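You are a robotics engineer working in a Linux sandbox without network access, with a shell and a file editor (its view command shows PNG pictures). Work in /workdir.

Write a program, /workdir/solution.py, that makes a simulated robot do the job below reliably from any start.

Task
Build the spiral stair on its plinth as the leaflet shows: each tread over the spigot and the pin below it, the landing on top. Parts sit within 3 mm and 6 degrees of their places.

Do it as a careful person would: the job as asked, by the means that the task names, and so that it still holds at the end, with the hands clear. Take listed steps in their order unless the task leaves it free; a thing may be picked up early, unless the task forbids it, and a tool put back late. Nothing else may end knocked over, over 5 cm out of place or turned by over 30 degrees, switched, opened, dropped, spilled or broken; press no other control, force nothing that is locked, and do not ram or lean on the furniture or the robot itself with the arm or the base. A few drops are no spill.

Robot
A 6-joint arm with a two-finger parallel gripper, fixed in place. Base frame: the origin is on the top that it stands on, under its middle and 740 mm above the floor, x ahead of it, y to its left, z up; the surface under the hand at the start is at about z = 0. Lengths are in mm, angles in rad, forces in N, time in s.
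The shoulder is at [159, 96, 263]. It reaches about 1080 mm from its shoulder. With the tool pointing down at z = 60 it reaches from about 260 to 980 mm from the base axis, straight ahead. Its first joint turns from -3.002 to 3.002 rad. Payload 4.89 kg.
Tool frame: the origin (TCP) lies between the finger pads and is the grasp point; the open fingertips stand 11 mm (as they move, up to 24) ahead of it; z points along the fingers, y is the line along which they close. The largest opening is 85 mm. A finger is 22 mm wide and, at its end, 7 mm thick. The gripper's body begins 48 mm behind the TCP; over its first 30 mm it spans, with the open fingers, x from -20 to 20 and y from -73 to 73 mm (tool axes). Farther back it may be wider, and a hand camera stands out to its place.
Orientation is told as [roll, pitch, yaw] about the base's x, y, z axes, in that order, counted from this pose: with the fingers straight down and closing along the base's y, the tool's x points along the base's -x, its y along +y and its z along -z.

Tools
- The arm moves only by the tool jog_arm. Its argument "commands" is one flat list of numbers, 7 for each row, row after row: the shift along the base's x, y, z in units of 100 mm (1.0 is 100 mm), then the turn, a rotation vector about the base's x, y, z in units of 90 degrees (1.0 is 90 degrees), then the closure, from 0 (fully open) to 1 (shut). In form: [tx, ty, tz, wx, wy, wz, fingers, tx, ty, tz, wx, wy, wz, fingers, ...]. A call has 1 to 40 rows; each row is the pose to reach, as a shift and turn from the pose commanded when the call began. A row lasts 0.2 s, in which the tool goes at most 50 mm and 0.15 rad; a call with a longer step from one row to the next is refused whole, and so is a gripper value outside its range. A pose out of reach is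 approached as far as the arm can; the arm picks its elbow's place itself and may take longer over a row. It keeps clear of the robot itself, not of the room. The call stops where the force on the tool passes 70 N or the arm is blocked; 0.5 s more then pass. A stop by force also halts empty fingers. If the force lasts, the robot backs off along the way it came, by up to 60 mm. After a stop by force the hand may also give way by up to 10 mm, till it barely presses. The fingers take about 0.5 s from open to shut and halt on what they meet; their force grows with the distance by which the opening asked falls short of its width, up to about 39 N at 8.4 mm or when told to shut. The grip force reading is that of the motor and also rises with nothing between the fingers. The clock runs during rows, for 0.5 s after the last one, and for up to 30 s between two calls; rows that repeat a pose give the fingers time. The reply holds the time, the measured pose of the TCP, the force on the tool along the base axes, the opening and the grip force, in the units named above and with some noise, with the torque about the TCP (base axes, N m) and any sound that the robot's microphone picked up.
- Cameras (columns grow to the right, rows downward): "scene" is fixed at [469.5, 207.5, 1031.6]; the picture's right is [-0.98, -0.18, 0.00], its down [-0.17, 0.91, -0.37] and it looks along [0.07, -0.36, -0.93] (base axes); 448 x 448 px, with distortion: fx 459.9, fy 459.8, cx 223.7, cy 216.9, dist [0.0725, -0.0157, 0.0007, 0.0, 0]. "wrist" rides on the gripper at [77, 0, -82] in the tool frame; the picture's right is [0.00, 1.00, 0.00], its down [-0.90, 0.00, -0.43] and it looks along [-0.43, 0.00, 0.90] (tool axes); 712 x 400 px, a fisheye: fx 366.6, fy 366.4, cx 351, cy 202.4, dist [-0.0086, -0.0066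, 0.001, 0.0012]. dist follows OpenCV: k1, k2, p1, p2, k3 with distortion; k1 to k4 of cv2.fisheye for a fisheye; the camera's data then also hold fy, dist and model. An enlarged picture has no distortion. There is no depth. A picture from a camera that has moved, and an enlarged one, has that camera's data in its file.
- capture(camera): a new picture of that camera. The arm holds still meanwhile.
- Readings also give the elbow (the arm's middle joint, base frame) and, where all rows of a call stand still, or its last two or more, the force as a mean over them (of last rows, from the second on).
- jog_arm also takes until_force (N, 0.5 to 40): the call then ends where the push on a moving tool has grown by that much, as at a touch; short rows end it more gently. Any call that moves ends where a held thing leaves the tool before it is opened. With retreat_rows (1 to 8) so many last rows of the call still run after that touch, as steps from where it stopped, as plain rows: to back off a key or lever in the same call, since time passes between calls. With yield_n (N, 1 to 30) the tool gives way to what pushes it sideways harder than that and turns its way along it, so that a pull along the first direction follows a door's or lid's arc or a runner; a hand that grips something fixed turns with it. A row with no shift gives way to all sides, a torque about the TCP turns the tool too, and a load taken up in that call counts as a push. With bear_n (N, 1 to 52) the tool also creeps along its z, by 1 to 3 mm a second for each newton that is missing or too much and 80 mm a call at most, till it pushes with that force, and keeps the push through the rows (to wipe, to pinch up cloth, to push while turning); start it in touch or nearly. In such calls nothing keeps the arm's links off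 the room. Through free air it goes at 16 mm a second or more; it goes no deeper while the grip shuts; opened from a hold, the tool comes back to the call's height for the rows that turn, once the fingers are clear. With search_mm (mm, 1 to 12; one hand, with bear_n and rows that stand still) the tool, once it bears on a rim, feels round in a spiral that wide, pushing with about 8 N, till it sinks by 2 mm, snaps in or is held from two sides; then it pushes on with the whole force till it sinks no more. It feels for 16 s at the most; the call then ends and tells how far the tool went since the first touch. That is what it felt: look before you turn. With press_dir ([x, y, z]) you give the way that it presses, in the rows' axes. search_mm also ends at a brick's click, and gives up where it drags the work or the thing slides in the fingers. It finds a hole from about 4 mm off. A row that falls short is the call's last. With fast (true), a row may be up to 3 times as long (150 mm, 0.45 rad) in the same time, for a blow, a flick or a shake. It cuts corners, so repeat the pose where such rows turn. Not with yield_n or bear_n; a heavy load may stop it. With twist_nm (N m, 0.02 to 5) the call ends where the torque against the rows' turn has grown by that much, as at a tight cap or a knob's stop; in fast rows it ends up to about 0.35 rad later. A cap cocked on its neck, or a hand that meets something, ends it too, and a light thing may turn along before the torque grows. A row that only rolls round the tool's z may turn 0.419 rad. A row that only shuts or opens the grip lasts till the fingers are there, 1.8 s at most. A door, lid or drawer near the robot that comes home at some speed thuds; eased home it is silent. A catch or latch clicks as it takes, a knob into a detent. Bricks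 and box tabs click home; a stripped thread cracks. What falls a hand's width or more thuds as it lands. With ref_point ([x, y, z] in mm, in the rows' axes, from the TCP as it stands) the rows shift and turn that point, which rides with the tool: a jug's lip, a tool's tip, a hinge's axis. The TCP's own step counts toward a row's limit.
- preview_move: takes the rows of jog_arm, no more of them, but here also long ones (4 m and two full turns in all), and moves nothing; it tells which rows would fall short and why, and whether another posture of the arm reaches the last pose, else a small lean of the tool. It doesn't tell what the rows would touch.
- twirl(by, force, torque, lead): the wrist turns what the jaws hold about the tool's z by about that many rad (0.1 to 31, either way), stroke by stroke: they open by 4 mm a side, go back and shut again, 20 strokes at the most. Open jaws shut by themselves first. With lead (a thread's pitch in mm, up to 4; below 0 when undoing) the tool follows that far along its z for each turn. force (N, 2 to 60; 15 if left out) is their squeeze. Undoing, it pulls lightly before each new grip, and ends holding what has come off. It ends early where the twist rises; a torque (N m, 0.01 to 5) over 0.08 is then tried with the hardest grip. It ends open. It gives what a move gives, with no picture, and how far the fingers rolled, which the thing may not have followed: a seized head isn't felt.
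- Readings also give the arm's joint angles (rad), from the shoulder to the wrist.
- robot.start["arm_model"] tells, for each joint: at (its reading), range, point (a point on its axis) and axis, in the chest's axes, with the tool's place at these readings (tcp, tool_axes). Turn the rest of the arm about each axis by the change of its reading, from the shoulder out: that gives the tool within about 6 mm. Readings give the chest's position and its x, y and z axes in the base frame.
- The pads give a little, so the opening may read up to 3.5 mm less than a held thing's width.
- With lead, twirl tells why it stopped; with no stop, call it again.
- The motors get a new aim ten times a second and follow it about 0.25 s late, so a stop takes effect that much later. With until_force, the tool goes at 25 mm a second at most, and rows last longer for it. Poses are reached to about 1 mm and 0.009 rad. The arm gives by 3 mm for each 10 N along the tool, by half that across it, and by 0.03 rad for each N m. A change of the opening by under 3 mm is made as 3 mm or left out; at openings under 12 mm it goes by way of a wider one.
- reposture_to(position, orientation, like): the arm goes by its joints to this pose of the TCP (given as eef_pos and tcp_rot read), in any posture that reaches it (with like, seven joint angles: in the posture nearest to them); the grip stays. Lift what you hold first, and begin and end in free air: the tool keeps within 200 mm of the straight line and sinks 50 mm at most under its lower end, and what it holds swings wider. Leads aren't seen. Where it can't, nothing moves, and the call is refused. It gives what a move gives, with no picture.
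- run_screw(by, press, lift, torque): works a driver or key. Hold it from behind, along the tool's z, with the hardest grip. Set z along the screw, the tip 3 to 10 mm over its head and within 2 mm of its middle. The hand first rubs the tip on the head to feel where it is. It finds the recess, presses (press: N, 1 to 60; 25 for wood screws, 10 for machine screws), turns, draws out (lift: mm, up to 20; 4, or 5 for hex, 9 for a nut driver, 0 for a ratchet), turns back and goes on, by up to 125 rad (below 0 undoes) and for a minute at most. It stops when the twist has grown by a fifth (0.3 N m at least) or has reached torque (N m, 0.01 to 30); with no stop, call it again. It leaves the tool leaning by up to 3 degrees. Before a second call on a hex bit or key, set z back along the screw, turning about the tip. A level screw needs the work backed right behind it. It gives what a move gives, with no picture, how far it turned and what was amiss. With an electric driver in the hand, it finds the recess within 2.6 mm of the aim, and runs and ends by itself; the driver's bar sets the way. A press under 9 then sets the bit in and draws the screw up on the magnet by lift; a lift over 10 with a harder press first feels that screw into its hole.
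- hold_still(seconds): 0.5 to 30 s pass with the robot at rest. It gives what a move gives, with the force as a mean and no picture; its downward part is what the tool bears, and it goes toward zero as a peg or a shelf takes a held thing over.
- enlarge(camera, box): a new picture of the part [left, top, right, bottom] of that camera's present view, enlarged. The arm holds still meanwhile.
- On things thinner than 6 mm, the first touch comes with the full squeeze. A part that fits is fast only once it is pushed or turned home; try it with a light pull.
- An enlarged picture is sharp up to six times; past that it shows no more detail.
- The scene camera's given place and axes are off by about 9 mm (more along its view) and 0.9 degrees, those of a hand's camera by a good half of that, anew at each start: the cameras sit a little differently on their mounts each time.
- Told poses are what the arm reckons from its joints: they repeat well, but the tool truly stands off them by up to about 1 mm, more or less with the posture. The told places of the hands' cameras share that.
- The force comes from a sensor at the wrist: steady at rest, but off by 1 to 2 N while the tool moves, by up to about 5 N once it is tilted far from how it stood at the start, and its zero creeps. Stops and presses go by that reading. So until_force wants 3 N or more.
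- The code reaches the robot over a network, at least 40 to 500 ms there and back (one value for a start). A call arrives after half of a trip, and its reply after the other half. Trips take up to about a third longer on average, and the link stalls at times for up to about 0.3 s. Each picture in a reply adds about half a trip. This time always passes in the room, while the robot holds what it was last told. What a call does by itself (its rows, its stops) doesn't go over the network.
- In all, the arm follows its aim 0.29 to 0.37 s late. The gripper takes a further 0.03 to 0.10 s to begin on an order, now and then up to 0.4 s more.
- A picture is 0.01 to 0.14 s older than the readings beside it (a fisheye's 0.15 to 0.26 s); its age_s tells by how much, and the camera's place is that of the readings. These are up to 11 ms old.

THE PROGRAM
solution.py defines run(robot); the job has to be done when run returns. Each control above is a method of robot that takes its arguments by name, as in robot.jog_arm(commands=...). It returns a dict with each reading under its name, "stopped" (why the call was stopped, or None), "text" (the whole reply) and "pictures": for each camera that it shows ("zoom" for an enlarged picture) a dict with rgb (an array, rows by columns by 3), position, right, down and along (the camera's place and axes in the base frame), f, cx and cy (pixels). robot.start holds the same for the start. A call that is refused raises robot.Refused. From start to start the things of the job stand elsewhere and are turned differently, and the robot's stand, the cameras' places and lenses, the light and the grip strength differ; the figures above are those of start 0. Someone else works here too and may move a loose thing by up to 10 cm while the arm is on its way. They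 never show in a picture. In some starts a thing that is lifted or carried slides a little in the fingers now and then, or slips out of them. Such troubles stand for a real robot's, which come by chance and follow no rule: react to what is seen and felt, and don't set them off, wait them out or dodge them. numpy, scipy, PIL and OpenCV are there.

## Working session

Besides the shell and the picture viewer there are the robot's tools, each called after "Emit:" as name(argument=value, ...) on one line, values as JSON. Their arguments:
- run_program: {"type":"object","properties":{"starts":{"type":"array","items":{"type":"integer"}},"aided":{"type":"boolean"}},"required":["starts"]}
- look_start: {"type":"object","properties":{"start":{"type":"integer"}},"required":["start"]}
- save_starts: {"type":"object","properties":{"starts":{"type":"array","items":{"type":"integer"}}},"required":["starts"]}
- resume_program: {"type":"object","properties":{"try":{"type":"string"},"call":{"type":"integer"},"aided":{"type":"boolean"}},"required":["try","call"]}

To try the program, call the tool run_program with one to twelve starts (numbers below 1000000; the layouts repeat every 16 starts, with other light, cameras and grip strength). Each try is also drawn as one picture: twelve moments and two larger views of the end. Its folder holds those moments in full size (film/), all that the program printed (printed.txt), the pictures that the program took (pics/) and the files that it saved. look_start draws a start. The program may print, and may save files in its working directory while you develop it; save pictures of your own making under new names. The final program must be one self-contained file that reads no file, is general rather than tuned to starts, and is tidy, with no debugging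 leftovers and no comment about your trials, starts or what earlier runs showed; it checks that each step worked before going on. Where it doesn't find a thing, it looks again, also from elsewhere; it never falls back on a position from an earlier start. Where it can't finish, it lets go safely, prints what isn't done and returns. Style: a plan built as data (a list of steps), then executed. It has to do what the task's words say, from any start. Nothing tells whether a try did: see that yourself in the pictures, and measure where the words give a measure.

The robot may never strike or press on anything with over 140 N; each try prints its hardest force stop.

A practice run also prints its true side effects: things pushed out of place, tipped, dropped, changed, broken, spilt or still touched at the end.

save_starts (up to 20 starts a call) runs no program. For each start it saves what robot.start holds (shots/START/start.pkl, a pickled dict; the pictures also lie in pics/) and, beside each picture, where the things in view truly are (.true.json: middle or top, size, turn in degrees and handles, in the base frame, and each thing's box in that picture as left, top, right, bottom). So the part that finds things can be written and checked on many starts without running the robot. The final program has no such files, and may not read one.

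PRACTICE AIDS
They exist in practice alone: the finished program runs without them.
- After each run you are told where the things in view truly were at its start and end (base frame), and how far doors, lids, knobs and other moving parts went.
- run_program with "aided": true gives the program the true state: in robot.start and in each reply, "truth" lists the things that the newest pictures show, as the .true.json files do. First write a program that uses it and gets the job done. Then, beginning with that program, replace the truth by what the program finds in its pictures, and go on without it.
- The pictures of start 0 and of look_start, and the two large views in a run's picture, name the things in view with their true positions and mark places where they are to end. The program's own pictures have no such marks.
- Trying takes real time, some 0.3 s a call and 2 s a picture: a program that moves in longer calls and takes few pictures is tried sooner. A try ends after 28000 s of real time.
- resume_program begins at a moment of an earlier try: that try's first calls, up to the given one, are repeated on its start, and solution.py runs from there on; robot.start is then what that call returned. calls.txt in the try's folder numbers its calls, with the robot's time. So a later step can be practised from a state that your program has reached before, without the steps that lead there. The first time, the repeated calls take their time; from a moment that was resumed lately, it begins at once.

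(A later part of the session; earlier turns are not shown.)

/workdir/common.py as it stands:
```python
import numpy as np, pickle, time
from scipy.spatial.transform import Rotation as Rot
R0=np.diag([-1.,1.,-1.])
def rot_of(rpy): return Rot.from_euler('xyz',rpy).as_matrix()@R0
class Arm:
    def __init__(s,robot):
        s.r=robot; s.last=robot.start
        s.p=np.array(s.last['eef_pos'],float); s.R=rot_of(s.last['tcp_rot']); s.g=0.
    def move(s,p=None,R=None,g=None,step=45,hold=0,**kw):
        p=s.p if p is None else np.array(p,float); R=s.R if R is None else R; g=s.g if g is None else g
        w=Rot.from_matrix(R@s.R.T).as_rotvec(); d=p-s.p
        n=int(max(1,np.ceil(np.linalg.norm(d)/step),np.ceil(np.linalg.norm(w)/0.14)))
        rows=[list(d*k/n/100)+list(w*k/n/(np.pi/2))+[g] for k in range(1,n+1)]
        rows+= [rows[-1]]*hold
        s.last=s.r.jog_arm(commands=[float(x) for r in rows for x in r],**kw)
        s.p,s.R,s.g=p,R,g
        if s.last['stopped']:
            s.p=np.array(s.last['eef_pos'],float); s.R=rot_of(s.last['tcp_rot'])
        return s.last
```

```bash
cd /workdir/runs/003_start2; ls -R . | head -120; cat calls.txt | cut -c1-200; head -c 9000 printed.txt
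```

```text
.:
calls.txt
film
film.png
out.pkl
pics
printed.txt
solution.py

./film:
00_0s.png
01_0s.png
02_6s.png
03_6s.png
04_12s.png
05_12s.png
06_18s.png
07_18s.png
08_26s.png
09_26s.png
10_27s.png
11_27s.png

./pics:
000_scene.json
000_scene.png
000_wrist.json
000_wrist.png
001_zoom.json
001_zoom.png
002_zoom.json
002_zoom.png
003_zoom.json
003_zoom.png
004_zoom.json
004_zoom.png
005_zoom.json
005_zoom.png
009_wrist.json
009_wrist.png
010_zoom.json
010_zoom.png
013_zoom.json
013_zoom.png
016_zoom.json
016_zoom.png
021_zoom.json
021_zoom.png
024_zoom.json
024_zoom.png
1 0.2 s enlarge
2 0.7 s enlarge
3 1.2 s enlarge
4 1.7 s enlarge
5 2.2 s enlarge
6 5.8 s jog_arm
7 7.4 s jog_arm
8 7.8 s capture
9 8.3 s enlarge
10 11.9 s jog_arm
11 12.2 s enlarge
12 14.7 s jog_arm
13 16.1 s jog_arm
14 16.4 s enlarge
15 18.1 s jog_arm
16 20.8 s jog_arm
17 22.2 s jog_arm
18 22.5 s enlarge
19 26.0 s jog_arm
20 26.3 s enlarge
[{'name': 'stair plinth', 'centre': [510.0, -240.0, 17.0], 'size': [180.0, 180.0, 34.0], 'yaw': 180.0, 'tilt': 0, 'foot_top_z': [0.0, 34.0]}, {'name': 'stair tread', 'centre': [870.0, -165.0, 46.0], 'size': [101.0, 83.0, 75.0], 'yaw': 40.0, 'tilt': 0, 'foot_top_z': [8.0, 83.0]}, {'name': 'stair tread', 'centre': [670.0, -126.0, 38.0], 'size': [101.0, 83.0, 75.0], 'yaw': -122.0, 'tilt': 0, 'foot_top_z': [0.0, 75.0]}, {'name': 'stair tread', 'centre': [783.0, -343.0, 46.0], 'size': [101.0, 83.0, 75.0], 'yaw': -4.0, 'tilt': 0, 'foot_top_z': [8.0, 83.0]}, {'name': 'stair tread', 'centre': [332.0, -213.0, 46.0], 'size': [101.0, 83.0, 75.0], 'yaw': -21.0, 'tilt': 0, 'foot_top_z': [8.0, 83.0]}, {'name': 'stair tread', 'centre': [202.0, -188.0, 46.0], 'size': [101.0, 83.0, 75.0], 'yaw': -92.0, 'tilt': 0, 'foot_top_z': [8.0, 83.0]}, {'name': 'stair landing', 'centre': [187.0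, -397.0, 52.0], 'size': [101.0, 119.0, 87.0], 'yaw': 172.0, 'tilt': 0, 'foot_top_z': [8.0, 95.0]}, {'name': 'landing board', 'centre': [265.0, -260.0, 4.0], 'size': [230.0, 270.0, 8.0], 'yaw': 180.0, 'tilt': 0, 'foot_top_z': [0.0, 8.0]}, {'name': 'lime spindle blank', 'centre': [50.0, -563.0, 23.0], 'size': [105.0, 45.0, 45.0], 'yaw': 101.0, 'tilt': 0, 'foot_top_z': [0.0, 45.0]}, {'name': 'leaflet', 'centre': [523.0, -507.0, 133.0], 'size': [420.0, 193.0, 265.0], 'yaw': 179.0, 'tilt': 0, 'foot_top_z': [0.0, 265.0]}, {'name': 'cherry spindle blank', 'centre': [-35.0, -555.0, 18.0], 'size': [120.0, 36.0, 36.0], 'yaw': 84.0, 'tilt': 0, 'foot_top_z': [0.0, 36.0]}]
2.26 times; it has an f, cx and cy of its own
{'zoom': {'position': array([ 674. ,  134.7, 1085.1]), 'right': array([-0.9105,  0.4136,  0.    ]), 'down': array([ 0.389 ,  0.8563, -0.3398]), 'along': array([-0.1405, -0.3094, -0.9405]), 'f': 1031.3, 'cx': 388.5, 'cy': 473.8, 'age_s': 0.062, 'rgb': (448, 448, 3)}}
dict_keys(['stopped', 'text', '2.26 times; it has an f, cx and cy of its own', 'truth', 'pictures'])
5.66 times; it has an f, cx and cy of its own
{'zoom': {'position': array([ 674. ,  134.7, 1085.1]), 'right': array([-0.9105,  0.4136,  0.    ]), 'down': array([ 0.389 ,  0.8563, -0.3398]), 'along': array([-0.1405, -0.3094, -0.9405]), 'f': 2581.9, 'cx': 944.0, 'cy': 906.5, 'age_s': 0.056, 'rgb': (448, 448, 3)}}
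dict_keys(['stopped', 'text', '5.66 times; it has an f, cx and cy of its own', 'truth', 'pictures'])
5.01 times; it has an f, cx and cy of its own
{'zoom': {'position': array([ 674. ,  134.7, 1085.1]), 'right': array([-0.9105,  0.4136,  0.    ]), 'down': array([ 0.389 ,  0.8563, -0.3398]), 'along': array([-0.1405, -0.3094, -0.9405]), 'f': 2284.8, 'cx': 466.3, 'cy': 928.0, 'age_s': 0.053, 'rgb': (448, 448, 3)}}
dict_keys(['stopped', 'text', '5.01 times; it has an f, cx and cy of its own', 'truth', 'pictures'])
5.02 times; it has an f, cx and cy of its own
{'zoom': {'position': array([ 674. ,  134.7, 1085.1]), 'right': array([-0.9105,  0.4136,  0.    ]), 'down': array([ 0.389 ,  0.8563, -0.3398]), 'along': array([-0.1405, -0.3094, -0.9405]), 'f': 2293.2, 'cx': 741.5, 'cy': 570.9, 'age_s': 0.037, 'rgb': (448, 448, 3)}}
dict_keys(['stopped', 'text', '5.02 times; it has an f, cx and cy of its own', 'truth', 'pictures'])
4.73 times; it has an f, cx and cy of its own
{'zoom': {'position': array([ 674. ,  134.7, 1085.1]), 'right': array([-0.9105,  0.4136,  0.    ]), 'down': array([ 0.389 ,  0.8563, -0.3398]), 'along': array([-0.1405, -0.3094, -0.9405]), 'f': 2158.6, 'cx': 347.4, 'cy': 680.2, 'age_s': 0.034, 'rgb': (448, 448, 3)}}
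dict_keys(['stopped', 'text', '4.73 times; it has an f, cx and cy of its own', 'truth', 'pictures'])
clock: 5.8
eef_pos: [680.1, -342.4, 150.2]
tcp_rot: [0.0, 0.002, 0.0]
ft_force: [-0.1, -0.3, 0.5]
wrist_torque: [0.03, -0.03, 0.0]
grip_width: 85.2
finger_force: 0.0
joint angles: [-0.695, 0.665, 0.0, 1.457, 2.121, 1.573, -0.695]
elbow: [266.1, -162.0, 598.1]
joints allow a turn about the tool's z of: [3.665, -2.269]
chest position: [0.2, 0.1, 263.1]
chest axes: [[1.0, 0.0001, 0.0], [-0.0001, 1.0, 0.0], [0.0, 0.0, 1.0]]
dict_keys(['stopped', 'text', 'clock', 'eef_pos', 'tcp_rot', 'ft_force', 'wrist_torque', 'grip_width', 'finger_force', 'joint angles', 'elbow', "joints allow a turn about the tool's z of", 'chest position', 'chest axes', 'truth', 'pictures']) dict_keys([])
clock: 7.4
eef_pos: [770.0, -342.9, 109.8]
tcp_rot: [-0.001, 0.004, 0.0]
ft_force: [-0.4, -0.6, -0.3]
wrist_torque: [0.08, -0.06, -0.01]
grip_width: 85.2
finger_force: 0.1
joint angles: [-0.62, 0.887, 0.0, 1.159, 2.042, 1.573, -0.62]
elbow: [332.0, -186.0, 532.0]
joints allow a turn about the tool's z of: [3.665, -2.443]
chest position: [0.2, 0.1, 263.1]
chest axes: [[1.0, 0.0001, 0.0], [-0.0001, 1.0, 0.0], [0.0, 0.0, 1.0]]
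taken
[{'name': 'stair plinth', 'centre': [510.0, -240.0, 17.0], 'size': [180.0, 180.0, 34.0], 'yaw': 180.0, 'tilt': 0, 'foot_top_z': [0.0, 34.0]}, {'name': 'stair tread', 'centre': [870.0, -165.0, 46.0], 'size': [101.0, 83.0, 75.0], 'yaw': 40.0, 'tilt': 0, 'foot_top_z': [8.0, 83.0]}, {'name': 'stair tread', 'centre': [670.0, -126.0, 38.0], 'size': [101.0, 83.0, 75.0], 'yaw': -122.0, 'tilt': 0, 'foot_top_z': [0.0, 75.0]}, {'name': 'stair tread', 'centre': [783.0, -343.0, 46.0], 'size': [101.0, 83.0, 75.0], 'yaw': -4.0, 'tilt': 0, 'foot_top_z': [8.0, 83.0]}, {'name': 'stair tread', 'centre': [332.0, -213.0, 46.0], 'size': [101.0, 83.0, 75.0], 'yaw': -21.0, 'tilt': 0, 'foot_top_z': [8.0, 83.0]}, {'name': 'stair tread', 'centre': [202.0, -188.0, 46.0], 'size': [101.0, 83.0, 75.0], 'yaw': -92.0, 'tilt': 0, 'foot_top_z': [8.0, 83.0]}, {'name': 'stair landing', 'centre': [187.0, -397.0, 52.0], 'size': [101.0, 119.0, 87.0], 'yaw': 172.0, 'tilt': 0, 'foot_top_z': [8.0, 95.0]}, {'name': 'tread board', 'centre': [755.0, -260.0, 4.0], 'size': [230.0, 270.0, 8.0], 'yaw': -180.0, 'tilt': 0, 'foot_top_z': [0.0, 8.0]}, {'name': 'leaflet', 'centre': [523.0, -507.0, 133.0], 'size': [420.0, 193.0, 265.0], 'yaw': 179.0, 'tilt': 0, 'foot_top_z': [0.0, 265.0]}, {'name': 'pear bowl blank', 'centre': [965.0, -580.0, 21.0], 'size': [66.0, 66.0, 42.0], 'yaw': 99.0, 'tilt': 0, 'foot_top_z': [0.0, 42.0]}, {'name': 'oak bowl blank', 'centre': [1085.0, -565.0, 17.0], 'size': [96.0, 96.0, 34.0], 'yaw': 144.0, 'tilt': 0, 'foot_top_z': [0.0, 34.0]}]
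2.56 times; it has an f, cx and cy of its own
{'zoom': {'position': array([ 692.9, -342.8,  191.3]), 'right': array([ 3.0e-04,  1.0e+00, -1.5e-03]), 'down': array([9.027e-01, 5.000e-04, 4.304e-01]), 'along': array([ 0.4304, -0.0015, -0.9027]), 'f': 938.0, 'cx': 343.5, 'cy': 439.5, 'age_s': 0.23, 'rgb': (712, 712, 3)}}
dict_keys(['stopped', 'text', '2.56 times; it has an f, cx and cy of its own', 'truth', 'pictures'])
clock: 11.9
eef_pos: [783.3, -343.4, 109.6]
tcp_rot: [-0.004, 0.0, -1.569]
ft_force: [-0.4, -0.4, 0.5]
wrist_torque: [0.06, -0.05, 0.0]
grip_width: 85.2
finger_force: 0.1
joint angles: [-0.611, 0.915, 0.0, 1.105, 2.016, 1.573, 0.958]
elbow: [340.0, -187.1, 522.0]
joints allow a turn about the tool's z of: [2.094, -4.014]
chest position: [0.2, 0.1, 263.1]
chest axes: [[1.0, 0.0, 0.0], [0.0, 1.0, 0.0], [0.0, 0.0, 1.0]]
2.56 times; it has an f, cx and cy of its own
{'zoom': {'position': array([ 783.4, -266.3,  191. ]), 'right': array([ 1.    ,  0.0022, -0.0024]), 'down': array([ 0.0031, -0.9022,  0.4315]), 'along': array([-0.0012, -0.4315, -0.9022]), 'f': 938.0, 'cx': 343.5, 'cy': 439.5, 'age_s': 0.238, 'rgb': (712, 712, 3)}}
dict_keys(['stopped', 'text', '2.56 times; it has an f, cx and cy of its own', 'truth', 'pictures'])
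clock: 14.7
eef_pos: [509.8, -229.5, 130.3]
tcp_rot: [0.0, 0.0, -1.567]
ft_force: [0.0, -0.4, 0.3]
wrist_torque: [0.07, 0.01, -0.03]
grip_width: 85.2
finger_force: 0.2
joint angles: [-0.74, 0.311, 0.0, 2.115, 2.426, 1.571, 0.827]
elbow: [160.0, -82.0, 667.9]
joints allow a turn about the tool's z of: [2.094, -3.84]
chest position: [0.2, 0.1, 263.1]
chest axes: [[1.0, 0.0, 0.0], [0.0, 1.0, 0.0], [0.0, 0.0, 1.0]]
clock: 16.1
eef_pos: [509.9, -210.0, 80.1]
tcp_rot: [0.0, -0.002, -1.567]
ft_force: [0.0, -0.6, 0.3]
wrist_torque: [0.07, 0.0, 0.0]
grip_width: 85.2
finger_force: 0.1
joint angles: [-0.71, 0.407, 0.0, 2.169, 2.578, 1.573, 0.859]
elbow: [192.0, -103.9, 653.0]
joints allow a turn about the tool's z of: [2.094, -3.84]
chest position: [0.2, 0.1, 263.1]
chest axes: [[1.0, 0.0, 0.0], [0.0, 1.0, 0.0], [0.0, 0.0, 1.0]]
2.56 times; it has an f, cx and cy of its own
{'zoom': {'position': array([ 509.6, -133. ,  161.4]), 'right': array([1.0e+00, 2.8e-03, 8.0e-04]), 'down': array([ 0.0022, -0.9018,  0.4322]), 'along': array([ 0.002 , -0.4321, -0.9018]), 'f': 938.0, 'cx': 343.5, 'cy': 439.5, 'age_s': 0.243, 'rgb': (712, 712, 3)}}
dict_keys(['stopped', 'text', '2.56 times; it has an f, cx and cy of its own', 'truth', 'pictures'])
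clock: 18.1
eef_pos: [509.4, -209.8, 179.9]
tcp_rot: [0.002, -0.002, -1.567]
ft_force: [-0.1, -0.9, -0.2]
wrist_torque: [0.13, -0.02, -0.02]
grip_width: 85.2
finger_force: 0.2
joint angles: [-0.71, 0.195, 0.0, 2.094, 2.29, 1.571, 0
```

View /workdir/runs/003_start2/film.png

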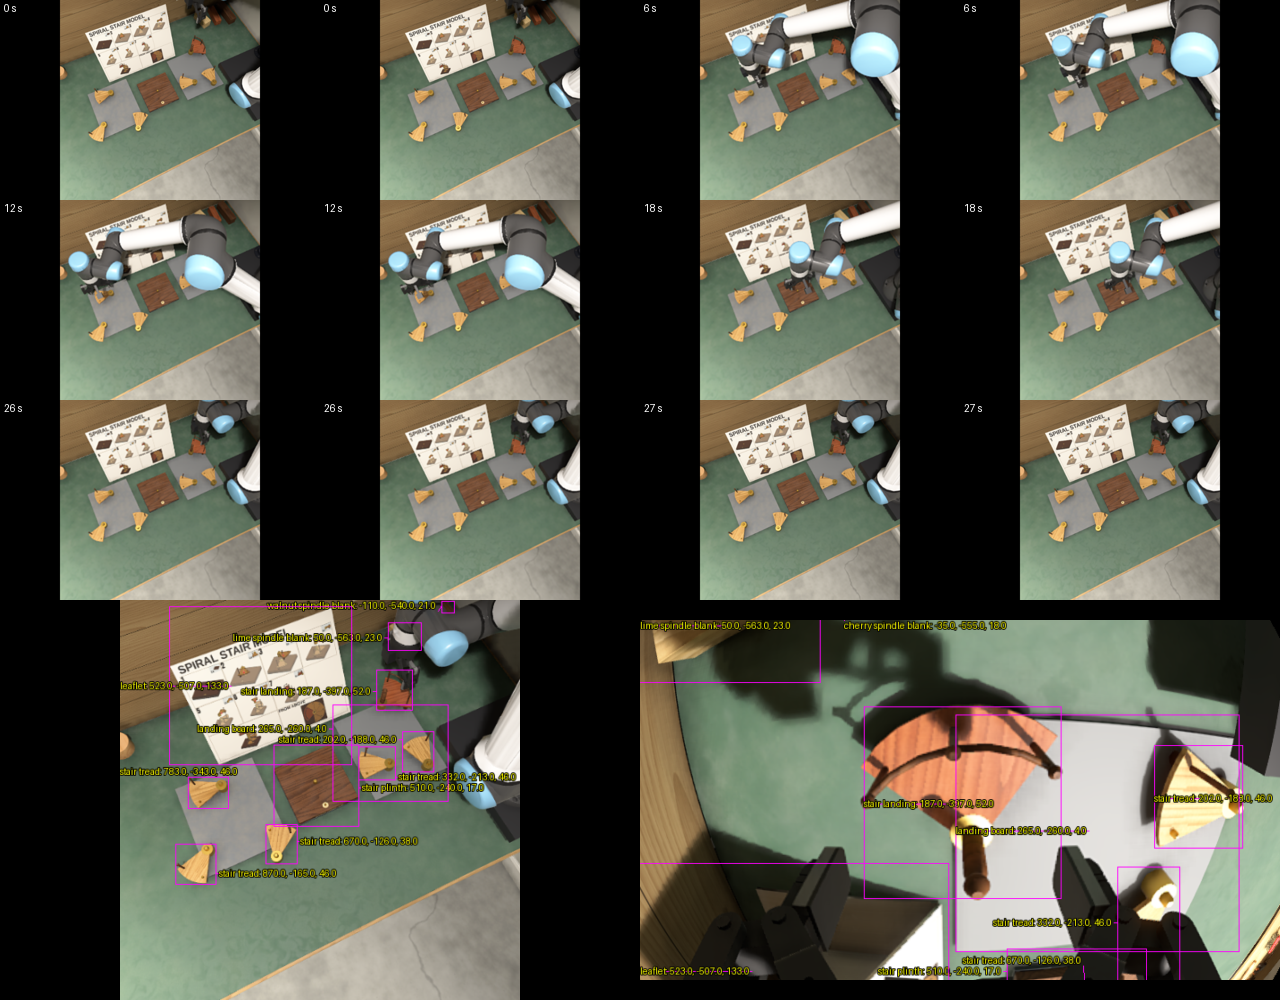

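```bash
cd /workdir; cat > mont.py <<'E'
import sys
from PIL import Image
out,cols,*fs=sys.argv[1:]
cols=int(cols)
ims=[Image.open(f).convert('RGB') for f in fs]
w=max(i.width for i in ims);h=max(i.height for i in ims)
M=Image.new('RGB',(w*cols,h*((len(ims)+cols-1)//cols)))
for k,i in enumerate(ims): M.paste(i,(k%cols*w,k//cols*h))
if M.width>1800: M=M.resize((1800,M.height*1800//M.width),Image.LANCZOS)
M.save(out)
E
P=runs/003_start2/pics; python mont.py pics/a.png 2 $P/00[2-5]_zoom.png; python mont.py pics/b.png 2 $P/010_zoom.png $P/013_zoom.png $P/021_zoom.png $P/024_zoom.png
```

```text
(no output)
```

View /workdir/pics/a.png

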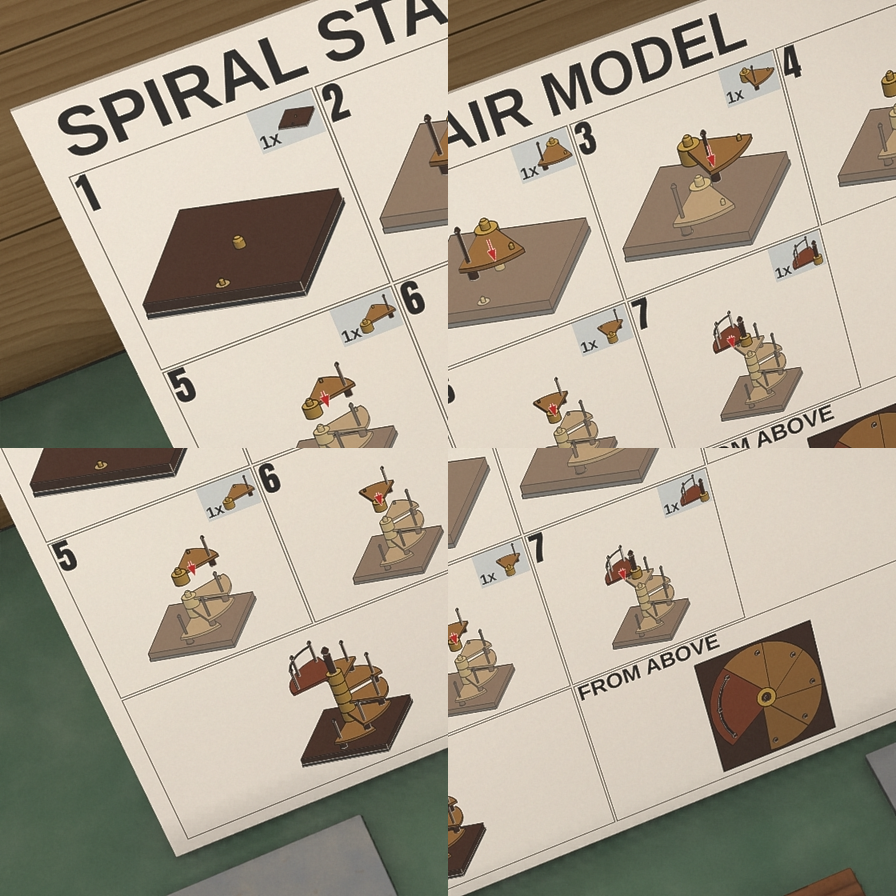

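View /workdir/pics/b.png

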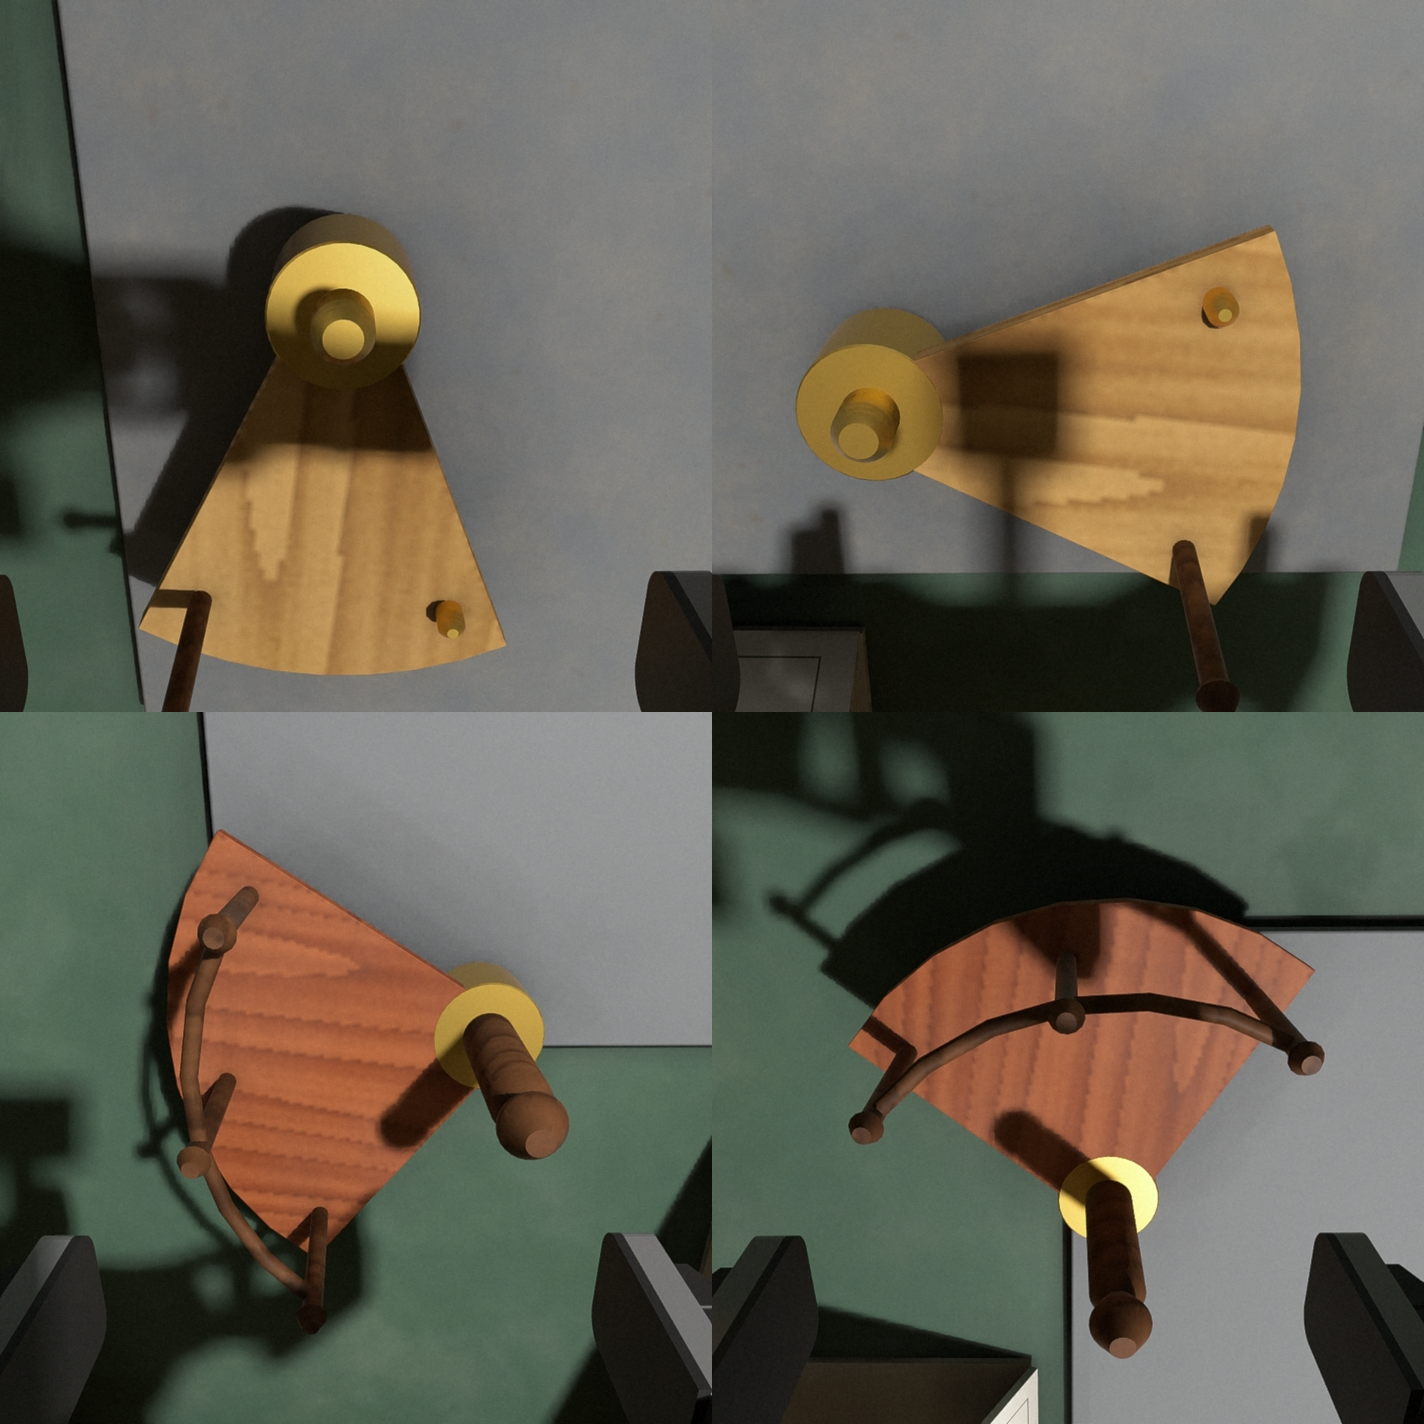

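View /workdir/runs/003_start2/pics/016_zoom.png

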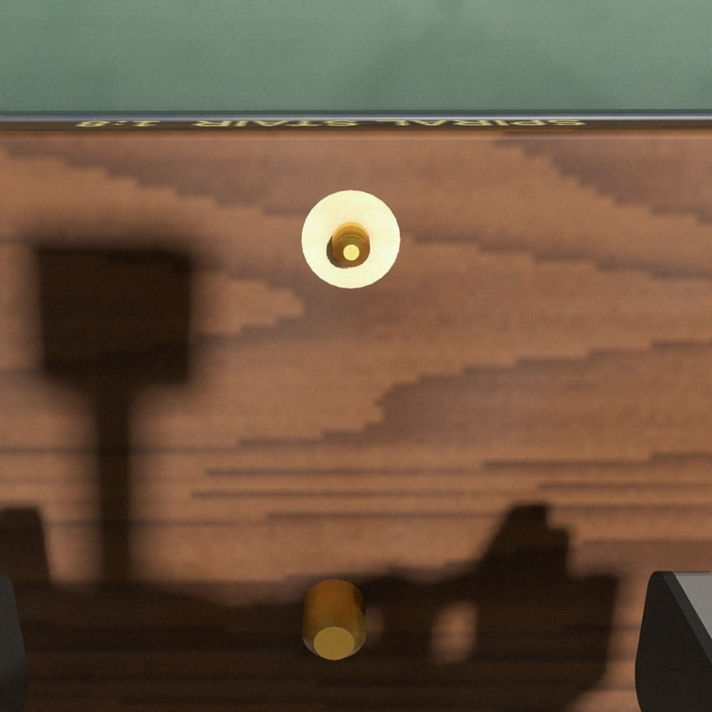

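```bash
cd /workdir; cat common.py > solution.py; cat >> solution.py <<'E'
def run(robot):
    a=Arm(robot); out=[]
    def Z(b,c='wrist',tag=''):
        r=robot.enlarge(camera=c,box=b); out.append((tag,{k:v for k,v in a.last.items() if k!='pictures'},r['pictures']['zoom'],r.get('truth')))
    def C(tag=''):
        r=robot.capture(camera='wrist'); out.append((tag,{k:v for k,v in a.last.items() if k!='pictures'},r['pictures']['wrist'],r.get('truth')))
    def view(P,yaw,tilt,dist,tag,half=140):
        R=rot_of([0,-tilt,yaw]); al=R@np.array([-.43,0,.903])
        p=np.array(P)-al*dist-R@np.array([77,0,-82])
        r=a.move(p,R,hold=1); print(tag,r['eef_pos'],r['stopped'],r['joint angles'])
        Z([351-half,190-half,351+half,190+half],tag=tag)
    T=[716,-4,30]
    a.move([600,-100,250])
    for y in (-2.4,-1.2,0,1.2,2.4): view(T,y,0,190,'top')
    for y in (2.4,1.57,0,-1.57):
        a.move([716,-4,200],rot_of([0,0,y]))
        view(T,y,0.75 if y<1 else 0.5,220,'side')
        a.move(a.p+[0,0,100])
    a.move([716,-4,200],rot_of([0,0,0]))
    yaw=np.radians(174); u=np.array([np.cos(yaw),np.sin(yaw),0])
    hub=np.array([716,-4,0])-u*36.5
    R=rot_of([0,0,yaw-np.pi])
    a.move(hub-u*3+[0,0,90],R,g=0.45,hold=3); C('pre')
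    r=a.move(hub-u*3+[0,0,28],step=10,until_force=5); print(r['text']); C('down')
    r=a.move(g=1,hold=2); print(r['text']); C('grip')
    r=a.move(a.p+[0,0,80],hold=2); print(r['text']); C('lift')
    Z([151,0,551,400],tag='held')
    a.move([650,-50,350])
    r=a.move([650,-50,400],rot_of([0,-1.2,0])); print(r['text'])
    r=a.move([650,-50,450],rot_of([0,-2.3,0])); print(r['text'])
    r=robot.capture(camera='scene'); s=r['pictures']['scene']
    P=a.p+a.R@np.array([40,0,0])-s['position']; uu=s['cx']+s['f']*(P@s['right'])/(P@s['along']); v=s['cy']+s['f']*(P@s['down'])/(P@s['along'])
    Z([int(uu-55),int(v-55),int(uu+55),int(v+55)],'scene','under')
    pickle.dump(out,open('out.pkl','wb'))
E
```

```text
(no output)
```

Emit:
run_program(starts=[7], aided=true)

```text
start 7: the program ran to its end; ended at 67 s after 42 calls; force stops 0; side effects: stair tread is still touched; picture: runs/004_start7/film.png
truly, at the start (base frame, mm): stair plinth middle [503.0, -263.0, 17.0], turned 171.0 degrees; stair tread middle [720.0, -191.0, 46.0], turned 169.0 degrees; stair tread middle [716.0, -4.0, 38.0], turned 174.0 degrees; stair tread middle [848.0, -175.0, 46.0], turned -5.0 degrees; stair tread middle [323.0, -187.0, 46.0], turned -85.0 degrees; stair tread middle [202.0, -188.0, 46.0], turned -92.0 degrees; stair landing middle [184.0, -328.0, 52.0], turned -167.0 degrees; leaflet middle [502.0, -510.0, 133.0], turned 180.0 degrees; landing board middle [265.0, -260.0, 4.0], turned 180.0 degrees; lime spindle blank middle [50.0, -563.0, 23.0], turned 101.0 degrees
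truly, at the end (base frame, mm): stair plinth middle [503.0, -263.0, 17.0], turned 171.0 degrees; stair tread middle [720.0, -191.0, 46.0], turned 169.0 degrees; stair tread middle [655.0, -50.0, 396.0], turned 1.0 degrees; stair tread middle [848.0, -175.0, 46.0], turned -5.0 degrees; stair tread middle [323.0, -187.0, 46.0], turned -85.0 degrees; stair tread middle [202.0, -188.0, 46.0], turned -92.0 degrees; stair landing middle [184.0, -328.0, 52.0], turned -167.0 degrees
0, 1.564, 1.979, 1.131, -2.11]
side [623.6, -4.1, 103.7] None [-0.353, 0.639, 0.0, 2.382, 3.74, 1.333, -0.269]
side [715.9, 89.3, 103.3] None [0.176, 0.791, 0.0, 1.52, 2.15, 2.302, 1.81]
clock: 55.3
eef_pos: [755.3, -8.2, 28.0]
tcp_rot: [-0.002, -0.002, -0.105]
ft_force: [-0.2, -0.3, -0.1]
wrist_torque: [0.03, -0.03, 0.0]
grip_width: 47.1
finger_force: 0.1
joint angles: [-0.206, 0.82, 0.0, 1.559, 2.379, 1.573, -0.101]
elbow: [365.9, -55.9, 553.0]
joints allow a turn about the tool's z of: [3.142, -2.967]
chest position: [-0.0, 0.1, 262.9]
chest axes: [[1.0, 0.0, 0.0], [0.0, 1.0, 0.0], [0.0, 0.0, 1.0]]
clock: 57.1
eef_pos: [755.4, -8.1, 28.1]
tcp_rot: [0.0, -0.002, -0.103]
ft_force: [-0.7, -0.2, -0.7]
mean force: [-0.59, -0.11, -0.32]
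wrist_torque: [0.04, -0.05, 0.02]
grip_width: 30.0
finger_force: 39.6
joint angles: [-0.206, 0.82, 0.0, 1.559, 2.381, 1.571, -0.101]
elbow: [366.0, -57.0, 553.1]
joints allow a turn about the tool's z of: [3.142, -2.967]
chest position: [-0.0, 0.1, 262.9]
chest axes: [[1.0, 0.0, 0.0], [0.0, 1.0, 0.0], [0.0, 0.0, 1.0]]
clock: 59.0
eef_pos: [754.8, -7.9, 107.8]
tcp_rot: [0.0, -0.002, -0.103]
ft_force: [0.4, 0.3, -2.2]
mean force: [-0.18, 0.35, -1.64]
wrist_torque: [-0.05, 0.04, 0.0]
grip_width: 30.0
finger_force: 39.3
joint angles: [-0.206, 0.693, 0.0, 1.538, 2.232, 1.571, -0.101]
elbow: [327.1, -48.0, 589.9]
joints allow a turn about the tool's z of: [3.142, -2.967]
chest position: [-0.0, 0.1, 262.9]
chest axes: [[1.0, 0.0, 0.0], [0.0, 1.0, 0.0], [0.0, 0.0, 1.0]]
clock: 64.3
eef_pos: [650.0, -49.9, 399.7]
tcp_rot: [0.004, -1.199, -0.005]
ft_force: [1.3, 1.0, -4.3]
wrist_torque: [-0.04, -0.29, -0.16]
grip_width: 30.0
finger_force: 38.9
joint angles: [-0.508, 0.091, 0.0, 2.314, 3.557, 1.101, -0.197]
elbow: [97.1, -12.8, 686.0]
joints allow a turn about the tool's z of: [3.142, -2.793]
chest position: [-0.0, 0.1, 262.9]
chest axes: [[1.0, 0.0, 0.0], [0.0, 1.0, 0.0], [0.0, 0.0, 1.0]]
clock: 66.3
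eef_pos: [650.1, -49.7, 435.4]
tcp_rot: [3.137, -1.183, -3.14]
ft_force: [2.0, 1.2, -5.3]
wrist_torque: [0.08, -0.57, -0.25]
grip_width: 30.0
finger_force: 38.9
joint angles: [-0.504, 0.592, 0.0, 2.159, 4.758, 1.11, 0.206]
elbow: [271.0, -108.0, 616.1]
out of reach, approached as far as the arm can: row 6 (row 6: joint 4 at its end (1 is at the shoulder); short by 2.0 mm and 0.07 rad)
joints allow a turn about the tool's z of: [2.793, -3.142]
chest position: [-0.0, 0.1, 262.9]
chest axes: [[1.0, 0.0, 0.0], [0.0, 1.0, 0.0], [0.0, 0.0, 1.0]]
```

```bash
cd /workdir; python -c "
import pickle
from PIL import Image
o=pickle.load(open('runs/004_start7/out.pkl','rb'))
for i,x in enumerate(o):
    print(i,x[0],x[1]['eef_pos']); Image.fromarray(x[2]['rgb']).save(f'pics/e{i}.png')
"; python mont.py pics/a.png 2 pics/e[5-8].png; python mont.py pics/b.png 2 pics/e10.png pics/e12.png pics/e13.png pics/e14.png
```

```text
0 top [719.5, -2.0, 120.2]
1 top [714.6, 0.3, 119.5]
2 top [711.5, -3.7, 120.0]
3 top [714.9, -7.9, 119.7]
4 top [720.0, -7.2, 119.5]
5 side [768.2, -51.9, 124.1]
6 side [715.7, -75.5, 124.1]
7 side [623.6, -4.1, 103.7]
8 side [715.9, 89.3, 103.3]
9 pre [755.2, -8.0, 90.1]
10 down [755.3, -8.2, 28.0]
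11 grip [755.4, -8.1, 28.1]
12 lift [754.8, -7.9, 107.8]
13 held [754.8, -7.9, 107.8]
14 under [650.1, -49.7, 435.4]
```

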